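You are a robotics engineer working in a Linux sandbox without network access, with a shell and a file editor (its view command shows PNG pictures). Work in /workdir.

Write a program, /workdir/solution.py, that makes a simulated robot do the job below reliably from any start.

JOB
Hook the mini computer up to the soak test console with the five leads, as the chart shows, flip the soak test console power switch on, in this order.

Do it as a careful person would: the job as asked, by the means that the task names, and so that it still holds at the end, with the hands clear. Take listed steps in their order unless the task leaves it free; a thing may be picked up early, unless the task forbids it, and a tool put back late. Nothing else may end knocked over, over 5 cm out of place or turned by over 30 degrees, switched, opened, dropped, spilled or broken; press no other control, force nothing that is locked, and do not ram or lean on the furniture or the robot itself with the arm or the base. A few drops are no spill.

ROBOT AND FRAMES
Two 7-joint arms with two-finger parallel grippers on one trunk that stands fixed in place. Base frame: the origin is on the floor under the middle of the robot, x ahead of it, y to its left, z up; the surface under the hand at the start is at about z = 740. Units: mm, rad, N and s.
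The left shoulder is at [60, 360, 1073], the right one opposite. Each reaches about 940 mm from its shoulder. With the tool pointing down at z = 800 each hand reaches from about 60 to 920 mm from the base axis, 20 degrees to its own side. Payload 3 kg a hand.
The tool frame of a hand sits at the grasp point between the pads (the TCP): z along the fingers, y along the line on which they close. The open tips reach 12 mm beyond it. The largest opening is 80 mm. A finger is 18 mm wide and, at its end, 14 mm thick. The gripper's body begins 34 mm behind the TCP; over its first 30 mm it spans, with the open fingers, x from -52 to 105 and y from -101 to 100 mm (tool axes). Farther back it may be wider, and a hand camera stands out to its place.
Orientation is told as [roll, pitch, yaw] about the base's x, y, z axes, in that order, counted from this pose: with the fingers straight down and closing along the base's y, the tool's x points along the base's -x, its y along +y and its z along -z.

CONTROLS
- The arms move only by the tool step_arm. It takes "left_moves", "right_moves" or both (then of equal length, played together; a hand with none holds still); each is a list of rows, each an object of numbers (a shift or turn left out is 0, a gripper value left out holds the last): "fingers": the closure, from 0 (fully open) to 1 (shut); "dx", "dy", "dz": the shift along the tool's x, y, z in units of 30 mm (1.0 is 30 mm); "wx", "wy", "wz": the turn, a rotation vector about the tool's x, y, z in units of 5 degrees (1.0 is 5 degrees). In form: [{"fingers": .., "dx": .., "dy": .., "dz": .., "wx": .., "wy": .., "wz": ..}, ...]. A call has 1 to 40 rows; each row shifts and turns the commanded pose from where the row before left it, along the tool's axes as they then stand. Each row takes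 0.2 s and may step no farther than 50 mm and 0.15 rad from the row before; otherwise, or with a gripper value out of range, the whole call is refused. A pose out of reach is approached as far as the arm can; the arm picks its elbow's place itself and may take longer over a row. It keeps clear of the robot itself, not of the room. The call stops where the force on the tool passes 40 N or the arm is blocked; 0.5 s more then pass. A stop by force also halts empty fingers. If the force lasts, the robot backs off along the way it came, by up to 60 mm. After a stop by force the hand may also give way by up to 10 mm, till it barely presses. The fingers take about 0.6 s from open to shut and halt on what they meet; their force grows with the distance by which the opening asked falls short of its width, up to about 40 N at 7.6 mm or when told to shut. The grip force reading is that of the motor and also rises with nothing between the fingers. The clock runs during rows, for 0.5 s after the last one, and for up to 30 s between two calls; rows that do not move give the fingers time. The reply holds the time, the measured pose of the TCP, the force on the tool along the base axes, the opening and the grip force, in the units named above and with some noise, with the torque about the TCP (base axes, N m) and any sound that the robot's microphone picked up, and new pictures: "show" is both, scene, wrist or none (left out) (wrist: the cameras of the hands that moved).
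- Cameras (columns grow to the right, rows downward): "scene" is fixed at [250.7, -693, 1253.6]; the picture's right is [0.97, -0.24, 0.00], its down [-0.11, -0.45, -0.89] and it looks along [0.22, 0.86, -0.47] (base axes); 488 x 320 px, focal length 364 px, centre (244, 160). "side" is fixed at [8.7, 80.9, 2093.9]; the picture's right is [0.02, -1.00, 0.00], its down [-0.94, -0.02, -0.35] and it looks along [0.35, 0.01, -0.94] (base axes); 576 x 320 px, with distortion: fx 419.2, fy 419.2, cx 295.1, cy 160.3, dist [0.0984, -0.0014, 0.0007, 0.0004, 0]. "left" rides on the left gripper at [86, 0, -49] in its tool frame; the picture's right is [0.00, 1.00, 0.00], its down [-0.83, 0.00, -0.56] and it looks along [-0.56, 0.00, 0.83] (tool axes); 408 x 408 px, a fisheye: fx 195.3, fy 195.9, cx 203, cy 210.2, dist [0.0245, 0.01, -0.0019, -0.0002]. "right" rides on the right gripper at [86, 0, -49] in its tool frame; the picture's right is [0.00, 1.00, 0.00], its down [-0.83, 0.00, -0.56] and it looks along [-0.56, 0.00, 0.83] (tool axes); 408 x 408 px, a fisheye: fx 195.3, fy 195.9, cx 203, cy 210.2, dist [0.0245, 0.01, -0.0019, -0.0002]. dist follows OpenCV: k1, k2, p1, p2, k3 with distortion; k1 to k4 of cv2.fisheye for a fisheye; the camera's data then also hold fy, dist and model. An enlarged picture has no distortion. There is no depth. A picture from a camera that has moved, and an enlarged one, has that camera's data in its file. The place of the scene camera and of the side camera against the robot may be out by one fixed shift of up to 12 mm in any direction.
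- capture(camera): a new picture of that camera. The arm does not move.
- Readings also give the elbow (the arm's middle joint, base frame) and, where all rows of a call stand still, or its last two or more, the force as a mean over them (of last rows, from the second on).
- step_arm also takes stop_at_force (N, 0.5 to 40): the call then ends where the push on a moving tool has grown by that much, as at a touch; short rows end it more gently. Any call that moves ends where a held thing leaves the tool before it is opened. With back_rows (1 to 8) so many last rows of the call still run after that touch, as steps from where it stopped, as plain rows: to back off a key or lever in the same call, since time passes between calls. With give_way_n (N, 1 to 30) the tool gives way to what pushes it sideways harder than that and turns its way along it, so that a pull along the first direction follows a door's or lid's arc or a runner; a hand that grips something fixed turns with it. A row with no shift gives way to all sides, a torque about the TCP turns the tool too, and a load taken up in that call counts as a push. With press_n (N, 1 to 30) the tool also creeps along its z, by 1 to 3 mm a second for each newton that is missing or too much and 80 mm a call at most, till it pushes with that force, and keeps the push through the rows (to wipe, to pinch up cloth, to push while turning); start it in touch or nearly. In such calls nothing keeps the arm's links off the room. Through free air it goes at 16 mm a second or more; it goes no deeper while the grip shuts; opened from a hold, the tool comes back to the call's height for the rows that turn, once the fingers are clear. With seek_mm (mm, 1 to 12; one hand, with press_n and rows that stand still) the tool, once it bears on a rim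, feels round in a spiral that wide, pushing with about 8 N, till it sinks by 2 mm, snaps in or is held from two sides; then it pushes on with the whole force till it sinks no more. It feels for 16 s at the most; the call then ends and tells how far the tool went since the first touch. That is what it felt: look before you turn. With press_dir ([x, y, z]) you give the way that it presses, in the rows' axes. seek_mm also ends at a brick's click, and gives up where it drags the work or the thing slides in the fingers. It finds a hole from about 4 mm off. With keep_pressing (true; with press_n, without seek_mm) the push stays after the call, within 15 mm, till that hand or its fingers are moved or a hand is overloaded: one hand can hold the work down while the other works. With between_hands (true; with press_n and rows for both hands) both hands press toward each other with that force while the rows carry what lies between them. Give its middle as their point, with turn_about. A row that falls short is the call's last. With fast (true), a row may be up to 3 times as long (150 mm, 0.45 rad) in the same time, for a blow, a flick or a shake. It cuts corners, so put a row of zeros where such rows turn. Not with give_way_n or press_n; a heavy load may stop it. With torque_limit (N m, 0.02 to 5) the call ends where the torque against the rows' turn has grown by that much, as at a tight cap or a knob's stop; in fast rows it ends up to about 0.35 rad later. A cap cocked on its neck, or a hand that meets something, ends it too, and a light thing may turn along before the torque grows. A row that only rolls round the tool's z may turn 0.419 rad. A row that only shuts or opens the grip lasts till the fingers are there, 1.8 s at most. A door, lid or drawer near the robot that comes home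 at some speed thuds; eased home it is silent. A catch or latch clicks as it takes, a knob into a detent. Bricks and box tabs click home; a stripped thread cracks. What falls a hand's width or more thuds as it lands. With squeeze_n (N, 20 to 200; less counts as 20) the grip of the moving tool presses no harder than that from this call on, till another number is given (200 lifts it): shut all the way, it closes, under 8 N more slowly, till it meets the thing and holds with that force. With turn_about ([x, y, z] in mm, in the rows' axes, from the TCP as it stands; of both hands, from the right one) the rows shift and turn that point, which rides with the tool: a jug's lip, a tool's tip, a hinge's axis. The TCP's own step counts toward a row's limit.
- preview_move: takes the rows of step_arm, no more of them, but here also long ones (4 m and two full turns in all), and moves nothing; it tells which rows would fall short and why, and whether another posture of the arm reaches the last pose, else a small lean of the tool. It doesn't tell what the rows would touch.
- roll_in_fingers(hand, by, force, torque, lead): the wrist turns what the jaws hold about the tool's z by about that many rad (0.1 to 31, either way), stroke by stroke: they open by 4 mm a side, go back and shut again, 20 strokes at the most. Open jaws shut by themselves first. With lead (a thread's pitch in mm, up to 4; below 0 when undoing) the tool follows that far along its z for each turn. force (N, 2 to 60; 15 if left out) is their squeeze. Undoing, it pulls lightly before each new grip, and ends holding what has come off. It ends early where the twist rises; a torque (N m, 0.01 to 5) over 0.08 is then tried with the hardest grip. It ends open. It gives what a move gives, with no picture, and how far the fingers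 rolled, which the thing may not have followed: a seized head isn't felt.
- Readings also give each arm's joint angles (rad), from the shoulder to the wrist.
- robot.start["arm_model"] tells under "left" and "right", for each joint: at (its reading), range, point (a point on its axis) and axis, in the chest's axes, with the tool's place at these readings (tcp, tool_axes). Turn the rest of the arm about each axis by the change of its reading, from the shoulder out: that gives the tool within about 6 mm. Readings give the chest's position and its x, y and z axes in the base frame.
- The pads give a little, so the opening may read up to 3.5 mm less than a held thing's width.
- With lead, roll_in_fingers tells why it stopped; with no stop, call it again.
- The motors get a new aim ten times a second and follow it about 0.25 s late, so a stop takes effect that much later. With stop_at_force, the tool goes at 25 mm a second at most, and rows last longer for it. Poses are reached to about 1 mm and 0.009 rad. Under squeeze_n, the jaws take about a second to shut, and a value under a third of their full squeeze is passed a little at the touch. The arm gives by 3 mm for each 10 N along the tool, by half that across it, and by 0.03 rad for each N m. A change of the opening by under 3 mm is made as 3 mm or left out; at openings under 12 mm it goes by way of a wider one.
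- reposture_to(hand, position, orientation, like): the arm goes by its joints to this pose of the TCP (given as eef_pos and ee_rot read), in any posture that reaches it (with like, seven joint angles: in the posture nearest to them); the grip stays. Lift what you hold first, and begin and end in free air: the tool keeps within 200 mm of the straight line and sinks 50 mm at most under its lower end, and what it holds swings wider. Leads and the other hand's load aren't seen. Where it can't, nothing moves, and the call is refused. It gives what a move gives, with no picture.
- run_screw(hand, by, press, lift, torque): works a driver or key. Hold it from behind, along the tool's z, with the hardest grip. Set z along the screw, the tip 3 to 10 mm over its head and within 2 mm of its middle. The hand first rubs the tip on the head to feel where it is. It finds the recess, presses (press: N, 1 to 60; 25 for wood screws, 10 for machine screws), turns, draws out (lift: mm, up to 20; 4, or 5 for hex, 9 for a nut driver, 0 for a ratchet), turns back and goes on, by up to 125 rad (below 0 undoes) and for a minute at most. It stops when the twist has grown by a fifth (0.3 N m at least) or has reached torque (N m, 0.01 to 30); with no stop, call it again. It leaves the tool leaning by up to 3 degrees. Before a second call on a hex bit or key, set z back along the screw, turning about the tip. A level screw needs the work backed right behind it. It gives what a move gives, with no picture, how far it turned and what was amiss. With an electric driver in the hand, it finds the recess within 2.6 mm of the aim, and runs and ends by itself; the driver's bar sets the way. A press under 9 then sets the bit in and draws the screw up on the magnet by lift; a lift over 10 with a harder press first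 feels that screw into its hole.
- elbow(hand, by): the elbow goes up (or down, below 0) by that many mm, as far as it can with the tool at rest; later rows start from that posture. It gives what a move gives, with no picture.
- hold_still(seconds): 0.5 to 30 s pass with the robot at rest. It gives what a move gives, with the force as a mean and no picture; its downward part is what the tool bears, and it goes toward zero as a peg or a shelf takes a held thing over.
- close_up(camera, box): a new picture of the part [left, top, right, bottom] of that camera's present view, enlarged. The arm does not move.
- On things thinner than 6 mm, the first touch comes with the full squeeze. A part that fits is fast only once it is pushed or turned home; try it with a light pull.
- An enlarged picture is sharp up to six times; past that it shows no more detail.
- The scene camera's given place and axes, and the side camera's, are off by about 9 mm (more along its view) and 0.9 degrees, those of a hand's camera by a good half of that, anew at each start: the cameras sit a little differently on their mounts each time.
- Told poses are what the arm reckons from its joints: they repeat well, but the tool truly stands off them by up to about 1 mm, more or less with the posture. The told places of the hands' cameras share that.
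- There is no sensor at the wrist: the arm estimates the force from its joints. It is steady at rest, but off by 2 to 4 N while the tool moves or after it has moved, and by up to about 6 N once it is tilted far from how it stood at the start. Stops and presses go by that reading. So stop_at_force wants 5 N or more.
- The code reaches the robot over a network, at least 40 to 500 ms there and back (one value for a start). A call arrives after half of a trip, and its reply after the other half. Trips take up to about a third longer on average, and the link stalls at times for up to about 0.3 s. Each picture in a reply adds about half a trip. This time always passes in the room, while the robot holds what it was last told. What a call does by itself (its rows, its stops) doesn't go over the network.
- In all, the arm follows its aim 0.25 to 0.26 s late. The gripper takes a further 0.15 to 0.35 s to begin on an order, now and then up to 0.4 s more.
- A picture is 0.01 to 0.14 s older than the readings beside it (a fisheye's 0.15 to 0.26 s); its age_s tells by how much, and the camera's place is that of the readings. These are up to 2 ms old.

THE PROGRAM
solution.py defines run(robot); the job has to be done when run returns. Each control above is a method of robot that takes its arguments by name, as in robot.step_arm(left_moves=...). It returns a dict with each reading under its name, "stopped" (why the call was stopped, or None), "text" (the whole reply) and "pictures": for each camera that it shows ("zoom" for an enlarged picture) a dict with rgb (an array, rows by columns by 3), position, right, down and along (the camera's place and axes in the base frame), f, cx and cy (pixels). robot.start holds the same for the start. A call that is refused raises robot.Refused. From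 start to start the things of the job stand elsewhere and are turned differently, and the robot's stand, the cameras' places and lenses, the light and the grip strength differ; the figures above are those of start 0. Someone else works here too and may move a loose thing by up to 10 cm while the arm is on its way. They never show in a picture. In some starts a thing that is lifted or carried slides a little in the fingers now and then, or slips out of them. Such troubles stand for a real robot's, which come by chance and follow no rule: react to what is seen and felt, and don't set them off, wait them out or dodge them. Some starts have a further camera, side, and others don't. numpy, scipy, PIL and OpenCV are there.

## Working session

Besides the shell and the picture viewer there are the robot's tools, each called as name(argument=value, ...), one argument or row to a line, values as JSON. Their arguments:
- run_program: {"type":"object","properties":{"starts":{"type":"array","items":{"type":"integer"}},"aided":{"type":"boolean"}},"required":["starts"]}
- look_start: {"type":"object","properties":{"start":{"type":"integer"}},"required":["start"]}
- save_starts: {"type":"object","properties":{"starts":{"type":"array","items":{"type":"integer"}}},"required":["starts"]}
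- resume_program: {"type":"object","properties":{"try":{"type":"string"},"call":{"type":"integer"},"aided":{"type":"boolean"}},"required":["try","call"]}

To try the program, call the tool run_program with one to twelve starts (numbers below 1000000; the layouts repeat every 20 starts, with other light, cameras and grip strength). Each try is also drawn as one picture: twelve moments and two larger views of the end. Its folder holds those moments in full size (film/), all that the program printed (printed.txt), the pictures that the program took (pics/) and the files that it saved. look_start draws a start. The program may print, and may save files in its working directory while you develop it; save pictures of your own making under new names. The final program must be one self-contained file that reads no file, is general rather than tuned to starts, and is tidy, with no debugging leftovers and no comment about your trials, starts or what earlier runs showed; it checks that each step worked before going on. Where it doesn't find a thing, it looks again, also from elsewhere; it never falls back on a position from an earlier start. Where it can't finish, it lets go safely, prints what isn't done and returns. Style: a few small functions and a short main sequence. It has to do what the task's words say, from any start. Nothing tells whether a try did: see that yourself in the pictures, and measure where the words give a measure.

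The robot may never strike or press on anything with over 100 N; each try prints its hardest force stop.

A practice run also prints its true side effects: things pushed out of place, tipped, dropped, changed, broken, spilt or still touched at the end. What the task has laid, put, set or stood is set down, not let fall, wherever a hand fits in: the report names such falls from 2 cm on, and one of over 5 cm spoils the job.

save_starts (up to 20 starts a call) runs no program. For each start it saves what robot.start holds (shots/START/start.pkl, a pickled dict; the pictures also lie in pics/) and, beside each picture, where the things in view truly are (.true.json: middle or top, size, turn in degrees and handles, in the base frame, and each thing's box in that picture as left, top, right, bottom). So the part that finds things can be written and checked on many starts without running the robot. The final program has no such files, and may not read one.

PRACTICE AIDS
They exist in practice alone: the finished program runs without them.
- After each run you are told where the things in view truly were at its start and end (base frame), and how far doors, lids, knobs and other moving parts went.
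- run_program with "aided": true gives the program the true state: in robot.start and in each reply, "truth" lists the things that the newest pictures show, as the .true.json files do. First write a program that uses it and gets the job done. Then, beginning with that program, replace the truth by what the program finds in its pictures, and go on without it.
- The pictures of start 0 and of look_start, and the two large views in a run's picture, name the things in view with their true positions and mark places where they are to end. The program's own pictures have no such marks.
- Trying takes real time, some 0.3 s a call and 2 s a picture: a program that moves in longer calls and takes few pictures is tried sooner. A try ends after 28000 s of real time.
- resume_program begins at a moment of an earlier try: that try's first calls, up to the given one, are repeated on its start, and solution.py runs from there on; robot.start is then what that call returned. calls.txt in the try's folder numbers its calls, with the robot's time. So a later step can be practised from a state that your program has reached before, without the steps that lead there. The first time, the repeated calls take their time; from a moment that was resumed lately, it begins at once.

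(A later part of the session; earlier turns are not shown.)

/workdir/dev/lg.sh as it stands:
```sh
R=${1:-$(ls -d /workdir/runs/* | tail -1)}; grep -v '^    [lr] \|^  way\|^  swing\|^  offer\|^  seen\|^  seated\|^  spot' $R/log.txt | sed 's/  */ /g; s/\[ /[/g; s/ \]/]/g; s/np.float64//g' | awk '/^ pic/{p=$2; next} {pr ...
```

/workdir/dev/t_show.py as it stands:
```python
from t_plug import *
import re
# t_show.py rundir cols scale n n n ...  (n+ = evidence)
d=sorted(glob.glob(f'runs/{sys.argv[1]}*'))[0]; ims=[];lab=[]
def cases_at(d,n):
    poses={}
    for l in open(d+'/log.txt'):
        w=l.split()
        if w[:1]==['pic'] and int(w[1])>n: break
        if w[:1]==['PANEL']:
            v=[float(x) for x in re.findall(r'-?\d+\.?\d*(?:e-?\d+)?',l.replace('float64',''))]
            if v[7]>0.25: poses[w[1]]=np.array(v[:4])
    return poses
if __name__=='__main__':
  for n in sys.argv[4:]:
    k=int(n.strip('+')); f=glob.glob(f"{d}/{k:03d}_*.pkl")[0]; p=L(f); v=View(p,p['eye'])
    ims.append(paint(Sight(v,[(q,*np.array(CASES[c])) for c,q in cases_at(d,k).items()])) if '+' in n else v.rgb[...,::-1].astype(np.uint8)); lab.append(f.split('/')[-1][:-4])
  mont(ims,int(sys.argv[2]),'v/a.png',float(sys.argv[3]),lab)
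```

View /workdir/v/a.png

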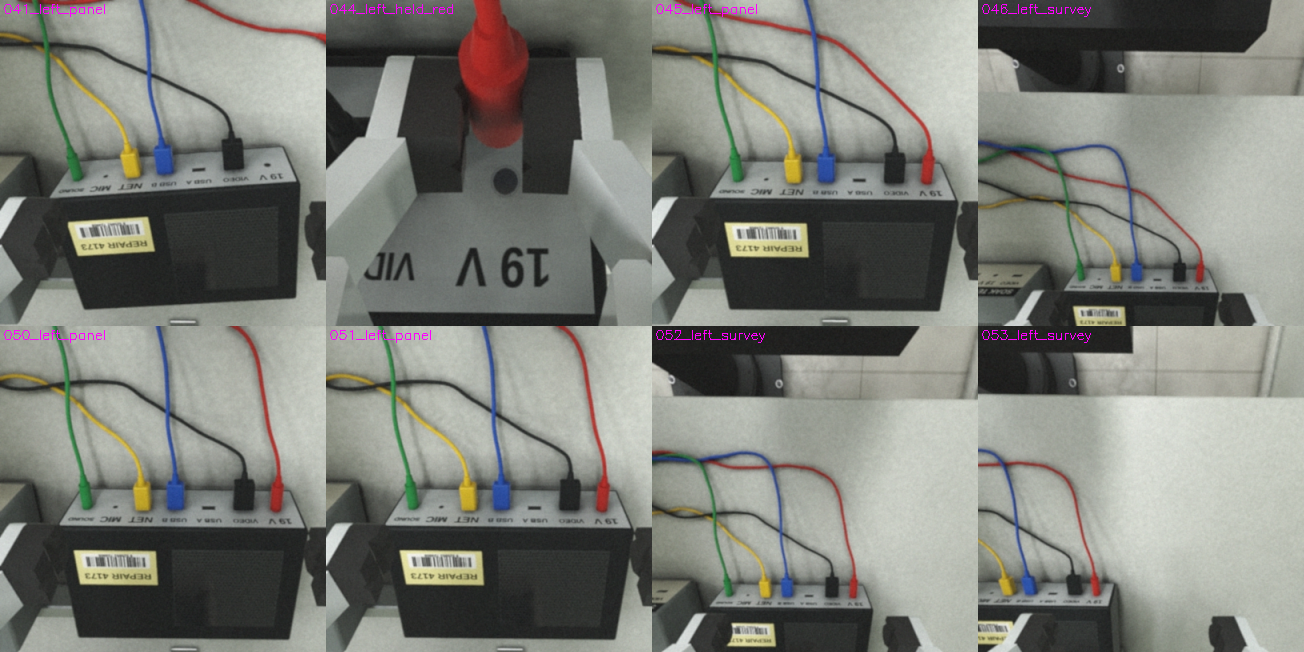

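```bash
cd /workdir; awk 'NR>=700 && NR<=734' runs/027_start12/log.txt | grep -v "^  seen\|offer" | sed 's/  */ /g; s/\[ /[/g; s/ q \[[^]]*\]//' | cut -c1-170;  python dev/t_show.py 027_start7 4 0.8 5 7 8 9 5+ 7+ 8+ 9+
```

```text
 swing right [383.23 216.31 978.34 0. -0.2 0. ] 8
 way attempt 9 dist 2.18 slack 0.82 room 43.71
 r repo 587.5 [455.4 -497. 996.5] [0.09 0.32 -0.47] F [1.4 -2.4 1.7] w 79.8 
 r repo 589.5 [438.7 -313.1 904.4] [0.2 0.66 -0.14] F [2. -0.4 0.8] w 79.8 
 r repo 591.8 [499.3 -68.8 929.8] [-0.05 0.42 -0.08] F [1.6 -0.5 0. ] w 79.8 
 r repo 593.3 [383.9 215.6 977.4] [-0.01 0.2 0. ] F [0.8 -2.3 -1.9] w 79.8 
 r hold 594.4 [383.8 215.4 978.1] [-0. 0.2 0. ] F [0.6 -1.7 -2.1] w 79.8 
 pic 59 survey
 covered green [0.]
STEP plug_in green computer 2 594.4
STEP move green computer 1 594.4
 spot costs [155.32 163.82 172.42 179.59 185.49]
 swing right [465.45 242.72 820.27 0.08 0.33 0. ] 8
 way attempt 0 dist 0.95 slack 0.74 room 23.3
 r repo 597.5 [465.9 242.6 820.2] [0. -0.33 0.07] F [-1.6 1.3 -0.2] w 79.8 
 r hold 598.6 [466. 242.6 820.2] [-0. -0.33 0.07] F [-1.6 1.4 -0.2] w 79.8 
 pic 60 hover_green
 hover green [-6.18 -5.44 0. ] -0.15 0.42 truly [17.14 3.71 36.5 0.07]
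 r step 600.4 [466. 242.6 820.2] [-0. -0.33 0.07] F [-1.6 1.4 -0.2] w 18.3 
 r step 603.0 [459.5 240. 772.4] [-0. -0.33 -0.07] F [0.4 2.3 0.6] w 18.3 
 r step 604.8 [459.6 240. 758.2] [-0. -0.33 -0.07] F [-0.4 0.1 -0.8] w 18.3 
 r step 606.0 [459.6 240. 758.2] [-0. -0.33 -0.07] F [-0.3 0.1 -0.9] w 0.0 
 held green Grip(back=22, height=np.float64(4.0), tilt=0.33) -11.0
TROUBLE the fingers did not shut on the green plug alone
 r step 607.5 [459.8 239.9 826.2] [-0. -0.33 -0.07] F [-0.4 1.8 -11.9] w 0.0 
 swing right [370. -660. 1105. -0.77 0. 0. ] 1
 way attempt 25 dist 2.78 slack 0.66 room 31.85
 r repo 609.2 [663.4 82.8 1208.4] [0.24 -0.59 -0.14] F [-3.7 2. -2.8] w 0.0 ['heard: pop']
 r repo 610.9 [618.9 -161.3 1546.9] [0.08 -1.04 -0.04] F [-3.5 2.8 -0.9] w 0.0 
 r repo 613.2 [604. -485.3 1313.8] [-0.1 -0.52 -0.35] F [-0.3 1.7 -1.5] w 0.0 
 r repo 615.5 [370.5 -659.4 1104.9] [0. 0. -0.77] F [0.5 0.2 -0.7] w 0.0 
 swing left [385.25 376.29 978.34 0. -0.2 0. ] 8
```

View /workdir/v/a.png

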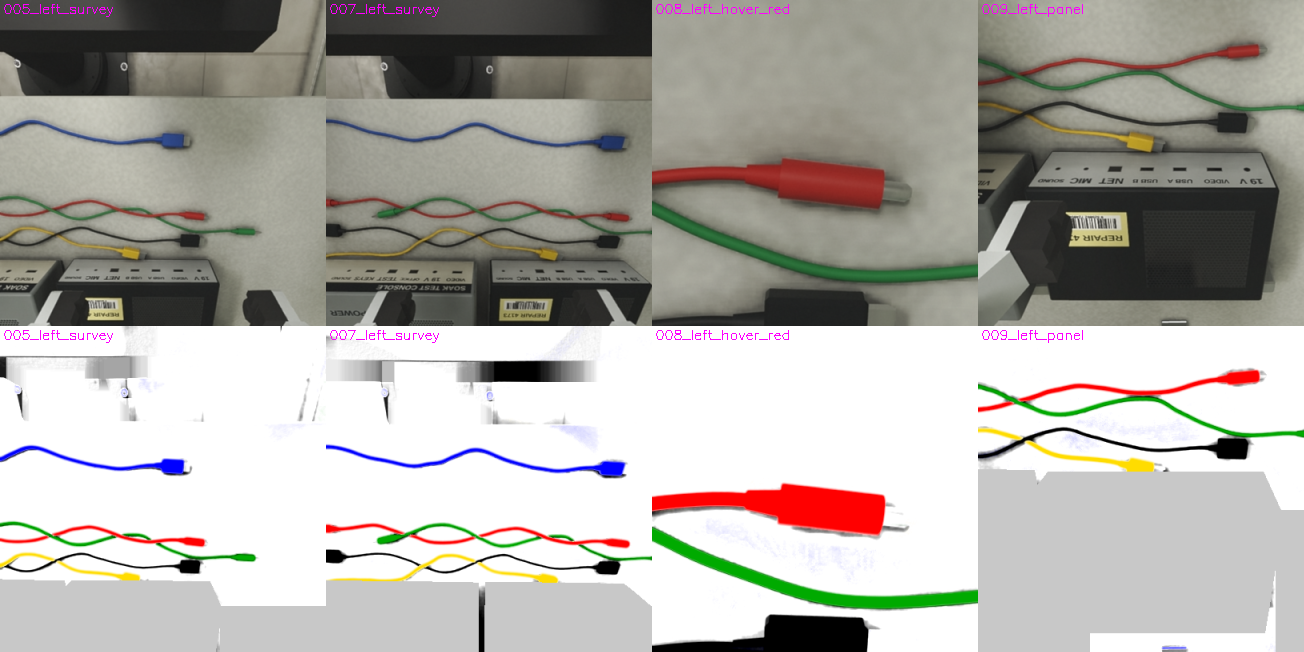

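```bash
cd /workdir; bash dev/lg.sh runs/027_start7 130 | grep "STEP\|TROUBLE\| rake\|hover yel\|pushed\|SEEK\|socket\| to " | awk -F: '$1>=8' | cut -c1-125 | sed 's/Grip(.*//; s/xes:.*//' | head -120
```

```text
12:STEP move red computer 0 73.9
13: to [-117.58 52. -36.] 1.65 
17:STEP move red computer 1 104.7
18: to [-137.58 52. -36.19] 1.7 
22:STEP move red computer 2 134.7
23: to [-127.58 52. -36.27] 1.64 
27:STEP move red computer 3 165.2
28: to [-117.58 52. -36.3] 1.59 
32:STEP rake black computer 0 195.7
32: rake [-16.61 -16.15 -22.87] [-0.01 0.42 0.] 85.0 False 3.49
37:STEP rake yellow computer 0 232.4
37: rake [-14.48 -148.74 -26.08] [3.14 -0.75 0.] -105.0 True -0.28
38: hover yellow [2.73 0.65 0.] 0.15 0.81 truly [-0.82 -4.05 -0.5 -0.05]
38:TROUBLE the hand came down on something
42:STEP rake yellow computer 1 298.1
42: rake [-17.08 -173.14 -26.08] [3.14 -0.75 0.] -115.5 True 2.32
43: hover yellow [5.1 -0.57 0.] 0.1 0.68 truly [-2.29 -6.11 -0.5 -0.12]
45:STEP plug_in green computer 0 341.1
47: socket [5.24 5.57 -1.11] 0.66878736 in hand [-2.45 -2.12 0.58 0.01] roll -0.15
47: pushed 20 [22.62 3. -0.52] [-8.5 -6.5 -3.8] []
47: SEEK [5.22 -2.05 -1.52] .0, 1073.0] chest a
47: pushed 36 [28.42 3.93 -1.02] [-3.3 -0.2 0.2] ['heard: snap']
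50:STEP stage yellow computer 0 407.0
51: hover yellow [0.2 -1.48 0.] -0.02 1.0 truly [1.94 0.25 -0.5 -0.01]
51: to [-112.58 -84. -35.32] 1.61 
53:STEP plug_in yellow computer 0 447.4
54: hover yellow [0.59 -3.38 0.] -0.01 0.96 truly [2.09 -0.16 -0.5 -0.02]
55: socket [11.01 0.37 -1.47] 0.72394484 in hand [1.11 0.49 0.14 0.01] roll -0.1
55: pushed 20 [-8.62 0.82 -0.08] [-2.7 -3.7 1.7] []
55: SEEK [2.17 -1.56 1.12] 0], [0.0, 1.0, 0.0], [0.0, 0.0, 1.0]] stops so far: 1, the hardest at 40 N stopped in row 3 (right
55: pushed 36 [-1.5 2.47 0.22] [-26.3 -5.6 5.5] []
55:TROUBLE the yellow plug did not go into the computer
57:STEP rake yellow computer 2 504.3
57: rake [-48.82 -163.9 -27.15] [0.05 0.25 0.] 41.5 True 5.98
58: hover yellow [2.61 5.29 0.] 0.05 1.02 truly [0.65 -1.43 0.5 -0.02]
60:STEP plug_in yellow computer 1 535.0
60:STEP move yellow computer 0 535.0
61: hover yellow [4.25 1.27 0.] -0.02 0.97 truly [-2.09 -1.85 0.5 -0.01]
61: to [-127.58 -92. -35.44] 1.69 
63:STEP plug_in yellow computer 2 566.3
64: hover yellow [4.26 -0.5 0.] 0.11 0.76 truly [-1.37 -1.72 2.5 -0.11]
65: socket [2.82 0.33 -1.] 0.24876045 in hand [-0.07 -0.31 5.12 -0.] roll -0.05
65:TROUBLE the socket for the yellow plug is not seen
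67:STEP plug_in yellow computer 3 615.5
68: hover yellow [4.67 5.69 0.] 0.01 0.94 truly [-1.52 -2.47 0.5 -0.02]
69: socket [2.17 5.72 -0.8] 0.7417181 in hand [0.12 -1.34 -0.05 -0.] roll -0.1
69: pushed 20 [-7.86 4.98 0.48] [-4.5 -0.6 1.2] []
69: SEEK [2.95 0.11 0.48] .0], [0.0, 1.0, 0.0], [0.0, 0.0, 1.0]] stops so far: 1, the hardest at 40 N stopped in row 3 (left 
69: pushed 36 [5.17 7.09 -0.42] [-26. 1.4 0.2] ['heard: snap']
71:STEP stage blue computer 0 664.8
72: to [-192.58 20. -36.73] 1.42 
74:STEP plug_in blue computer 0 703.0
76: socket [4.81 0.98 -1.03] 0.63003856 in hand [3.79 0.31 -1.01 0.] roll -0.0
76: pushed 20 [1.7 3.18 0.58] [-4.2 1.4 -0.7] ['heard: snap']
78:STEP plug_in black computer 0 738.2
80: socket [5.96 3.57 -0.7] 0.7771063 in hand [0.74 -0.61 0.17 0.01] roll -0.0
80: pushed 20 [5.06 4.4 -0.32] [2.4 1.9 -10.8] ['heard: snap']
82:STEP plug_in red computer 0 791.2
84: socket [9.7 2.13 -1.47] 0.7171851 in hand [-1.27 -2.06 0.32 -0.] roll -0.0
84: pushed 20 [7.55 2.85 0.3] [0.4 0.7 -0.8] ['heard: snap']
87:STEP rake red console 0 831.5
87: rake [-91.26 -92.24 -28.16] [-0.01 0.1 0.] 45.5 True 44.21
88:TROUBLE the hand came down on something
91:STEP rake red console 1 865.6
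91: rake [-90.36 -100.05 -28.16] [-0.02 0.1 0.] 41.5 True 43.31
92:TROUBLE the hand came down on something
94:STEP move red console 0 896.0
95: to [-125. -92. -34.38] -1.79 
97:STEP rake black console 0 924.3
97: rake [-35.52 -190.76 -22.87] [-0.01 0.42 0.] 65.0 False 7.2
100:STEP rake yellow console 0 950.2
100:STEP plug_in black console 0 950.2
102: socket [4.79 3.4 1.92] 0.8299432 in hand [0.83 -1.37 -0.26 -0.02] roll -0.0
102: pushed 20 [5.58 3.93 1.03] [2.4 -1. 0.2] ['heard: snap']
104:STEP rake yellow console 1 992.4
104:STEP move green console 0 992.4
105: to [-85. 28. -35.36] -0.09 
107:STEP rake yellow console 2 1017.5
107:STEP stage red console 0 1017.5
108: to [-155. -100. -34.32] -1.66 
110:STEP rake yellow console 3 1047.6
110:STEP plug_in red console 0 1047.6
112: socket [9.8 2.67 -0.23] 0.6262384 in hand [-2.19 -1.69 -0.72 -0.01] roll -0.0
112: pushed 20 [1.65 1.91 -0.04] [-1.8 0.9 -1.1] []
112: SEEK [23.88 5.02 1.56] 0001], [0.0, 0.0001, 1.0]] heard: snap stops so far: 2, the hardest at 40 N stopped in row 3 (lef
116:STEP rake yellow console 4 1105.6
116: rake [-19.22 -212.96 -26.08] [3.11 -0.75 0.] -137.5 True 3.46
117: hover yellow [-2.59 1.91 0.] -0.01 0.97 truly [1.37 -1.4 -0.5 0.]
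117:TROUBLE the hand came down on something
121:STEP rake yellow console 5 1148.3
121:TROUBLE no way is found to plug the yellow lead into the console
125:STEP rake yellow console 6 1166.8
125:TROUBLE no way is found to plug the yellow lead into the console
129:STEP rake yellow console 7 1185.2
129:TROUBLE no way is found to plug the yellow lead into the console
133:STEP rake yellow console 8 1204.0
133:TROUBLE no way is found to plug the yellow lead into the console
137:STEP rake yellow console 9 1221.1
137:TROUBLE no way is found to plug the yellow lead into the console
```

```bash
cd /workdir; ls runs/027_start7 | grep -E "^(08[5-7]|09[89]|10[01]|11[3-7])" | tr '\n' ' '; python dev/t_show.py 027_start7 3 1.05 86 99 116 86+ 99+ 117;  awk '/pic 117 /,/pic 118 /' runs/027_start7/log.txt | sed 's/  */ /g; s/\[ /[/g; s/ q \[[^]]*\]//' | cut -c1-130 | head -12; awk '/pic 99 /,/pic 101 /' runs/027_start7/log.txt | grep -v "^    " | cut -c1-150 | head -20
```

```text
085_left_panel.pkl 086_left_panel.pkl 087_left_survey.pkl 098_left_hover_black.pkl 099_left_panel.pkl 100_left_survey.pkl 101_left_hover_black.pkl 113_left_panel.pkl 114_left_survey.pkl 115_left_survey.pkl 116_left_survey.pkl 117_left_hover_yellow.pkl  pic 117 hover_yellow
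 hover yellow [-2.59 1.91 0. ] -0.01 0.97 truly [1.37 -1.4 -0.5 0. ]
 l step 1115.5 [340.4 -56.4 864.7] [-0. 0.3 3.12] F [1.5 0.4 -1.4] w 0.0 
 l repo 1116.6 [397.6 -56.4 865.5] [-0. 0.52 3.11] F [0.6 1.1 -2.4] w 0.0 
 l repo 1117.8 [455.5 -55.9 865.1] [0.01 0.75 3.12] F [0.3 1. -0.7] w 0.0 
 l repo 1118.8 [455.5 -55.8 816.8] [-0. 0.75 3.12] F [0.6 0.8 0.4] w 0.0 
 l repo 1119.8 [455.5 -55.8 768.7] [0. 0.76 3.12] F [1.6 1. 0.1] w 0.0 
 l step 1121.7 [459.5 -56.2 767.8] [-0. 0.75 3.11] F [0.6 1.1 -0.3] w 0.0 stopped in row 7 (left hand): the force on the tool chan
 l step 1122.5 [459. -56.1 767.9] [-0. 0.75 3.11] F [1.2 1.2 0. ] w 0.0 
 l step 1124.6 [458.5 -56.7 757.5] [0. 0.75 3.12] F [2.5 2. 2.4] w 0.0 stopped in row 8 (left hand): the force on the tool changed
TROUBLE the hand came down on something
 l step 1126.1 [459. -56.2 829.8] [-0. 0.75 3.11] F [1.3 1.5 -1.9] w 0.0 
  pic 99 panel
PANEL console [471.67 145.28 780.26  -0.01] moved [-0.24 -0.32 -0.11] 0.6396983 left
  pic 100 survey
  seen black [-129.88 -195.73   -2.07    0.81] [-49.79 -21.52  -1.38   0.12] [-84.91  69.9   -1.65   0.11] [-3.35  1.28 -0.5  -0.  ]
  seen red [-125.25  -92.92   -1.73    0.74] [-127.05  -18.96   -1.77    0.26] [-118.36   16.92   -1.28    0.24] [-1.71  2.76  0.   -0.02]
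  seen yellow [  17.99 -298.78   -1.12    0.44] [-55.48  52.84  -1.54   0.18] [-30.87 -94.02  -1.03   0.12] [-2.57  0.86  0.5  -0.17]
  seen blue [-213.35 -207.72   -1.5     0.85] [-178.89   58.84   -2.34    0.17] [-230.48 -129.75   -1.99    0.16] [-3.01  2.38  0.   -0.02]
  seen green [-76.32 -33.04   0.23   0.65] [ 13.69 103.81  -0.11   0.3 ] [-46.4   91.34  -0.31   0.24] [3.01 1.43 1.5  0.05]
STEP rake yellow console 0 950.2
  covered black [0.]
STEP plug_in black console 0 950.2
  offer left 0.37
  swing left [349.16 -30.8  817.11  -2.07   0.21   0.  ] 8
  way attempt 0 dist 2.82 slack 0.58 room 28.92
  pic 101 hover_black
```

View /workdir/v/a.png

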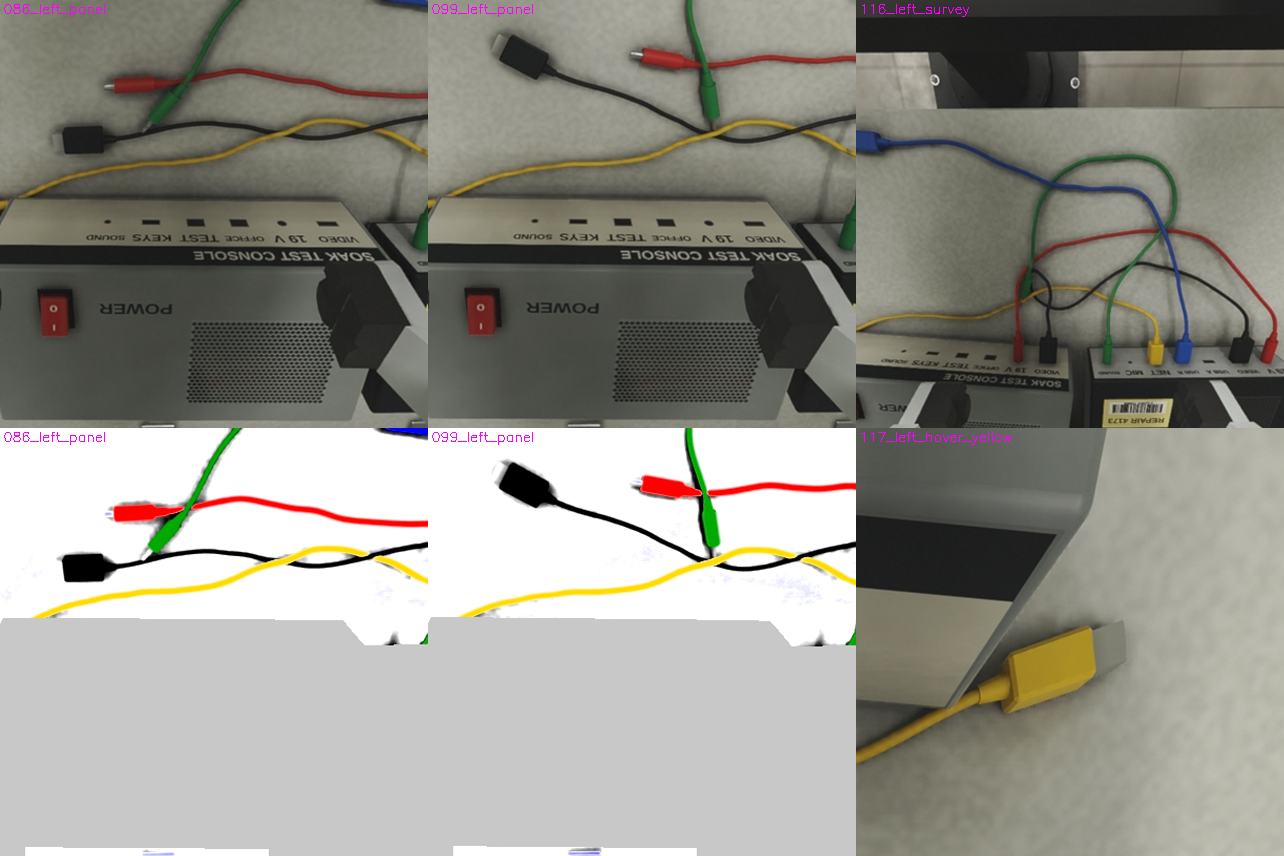

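```bash
cd /workdir; grep "EYE" runs/027*/log.txt | cut -c6-; grep "PANEL\|STEP plug_in" runs/027_start7/log.txt | sed 's/  */ /g; s/\[ /[/g; s/moved.*\] //' | awk '{printf "%s | ", ($1=="STEP"? "\n"$3 : substr($2,1,4)" "$3" "$4" "$5" "$6" "substr($7,1,4)" "substr($8,1,1))}' | cut -c1-300 | tail -12; python dev/t_show.py 027_start7 4 0.8 3 48 85 113
```

```text
027_start12/log.txt:EYE left [ 5.11 -1.07 -7.22] 0.49643564
027_start12/log.txt:EYE right [-2.52  3.7  -9.73] 0.5638056
027_start13/log.txt:EYE left [-1.76  3.01 -0.79] 0.59934735
027_start13/log.txt:EYE right [ 1.67  1.31 -1.53] 0.65046513
027_start18/log.txt:EYE left [ 2.4  -3.72  0.35] 0.64732313
027_start18/log.txt:EYE right [ 1.58  0.85 -9.22] 0.57903516
027_start2/log.txt:EYE left [ -0.51   2.04 -11.74] 0.5742908
027_start2/log.txt:EYE right [ 5.25  1.94 -7.69] 0.6277416
027_start6/log.txt:EYE left [ 1.04 -4.69  1.14] 0.6226712
027_start6/log.txt:EYE right [-5.83 -1.12 -5.65] 0.67410344
027_start7/log.txt:EYE left [-3.55  1.41 -2.6 ] 0.5899435
027_start7/log.txt:EYE right [ 4.69 -3.31  1.8 ] 0.5745307
cons [472.1 145.72 779.91 -0.01] 0.62 l | comp [472.51 413.56 782. -0.01] 0.61 l | comp [473.02 416.83 782. -0. ] 0 | comp [472.86 416.95 782.19 -0. ] 0 | comp [472.78 417.26 782.27 -0. ] 0 | comp [472.92 417.06 782.3 -0. ] 0 | comp [472.61 417.33 782.27 -0.01] 0.61 l | comp [472.86 417.02 782.44 -0
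green | comp [461. 405.98 781.15 0.06] 0.15 l | comp [483.39 415.22 781.82 0.07] 0.61 l | comp [482.57 414.15 781.34 0.06] 0.56 r | 
yellow | comp [485.84 412.21 782.17 0.05] 0.60 l | comp [486.34 415.09 781.94 0.05] 0.60 l | 
yellow | comp [486.19 415.17 781.88 0.05] 0.61 l | 
yellow | comp [485.95 412.19 782.05 0.05] 0.61 l | 
yellow | comp [490.12 417.57 781.73 0.04] 0.60 l | comp [489.34 416.37 782.01 0.03] 0.55 r | 
blue | comp [492.01 418.02 781.72 0.02] 0.56 r | 
black | comp [493.21 419.22 781.68 0.02] 0.58 l | 
red | comp [495.26 420.54 782.34 0.01] 0.58 l | cons [472.24 146.61 780.73 -0.01] 0.61 l | cons [470.84 145.27 780.54 -0.02] 0.61 r | cons [471.93 145.6 780.38 -0.01] 0.64 l | cons [471.91 145.6 780.36 -0.01] 0.63 l | cons [471.67 145.28 780.26 -0.01] 0.63 l | 
black | cons [473.8 146.07 780.86 -0.02] 0.63 l | cons [475.47 147.17 780.32 -0.02] 0.59 l | cons [474.99 147.17 780.72 -0.02] 0.59 l | 
red | cons [488.34 152.86 778.29 -0.03] 0.30 l | cons [492.77 151.11 780.22 -0.09] 0.63 r | cons [492.91 151.26 781.09 -0.09] 0.65 l | cons [492.65 150.94 780.45 -0.09] 0.63 r | cons [493.52 150.95 780.59 -0.09] 0.65 l | cons [492.33 151.01 780.74 -0.09] 0.63 r | 
```

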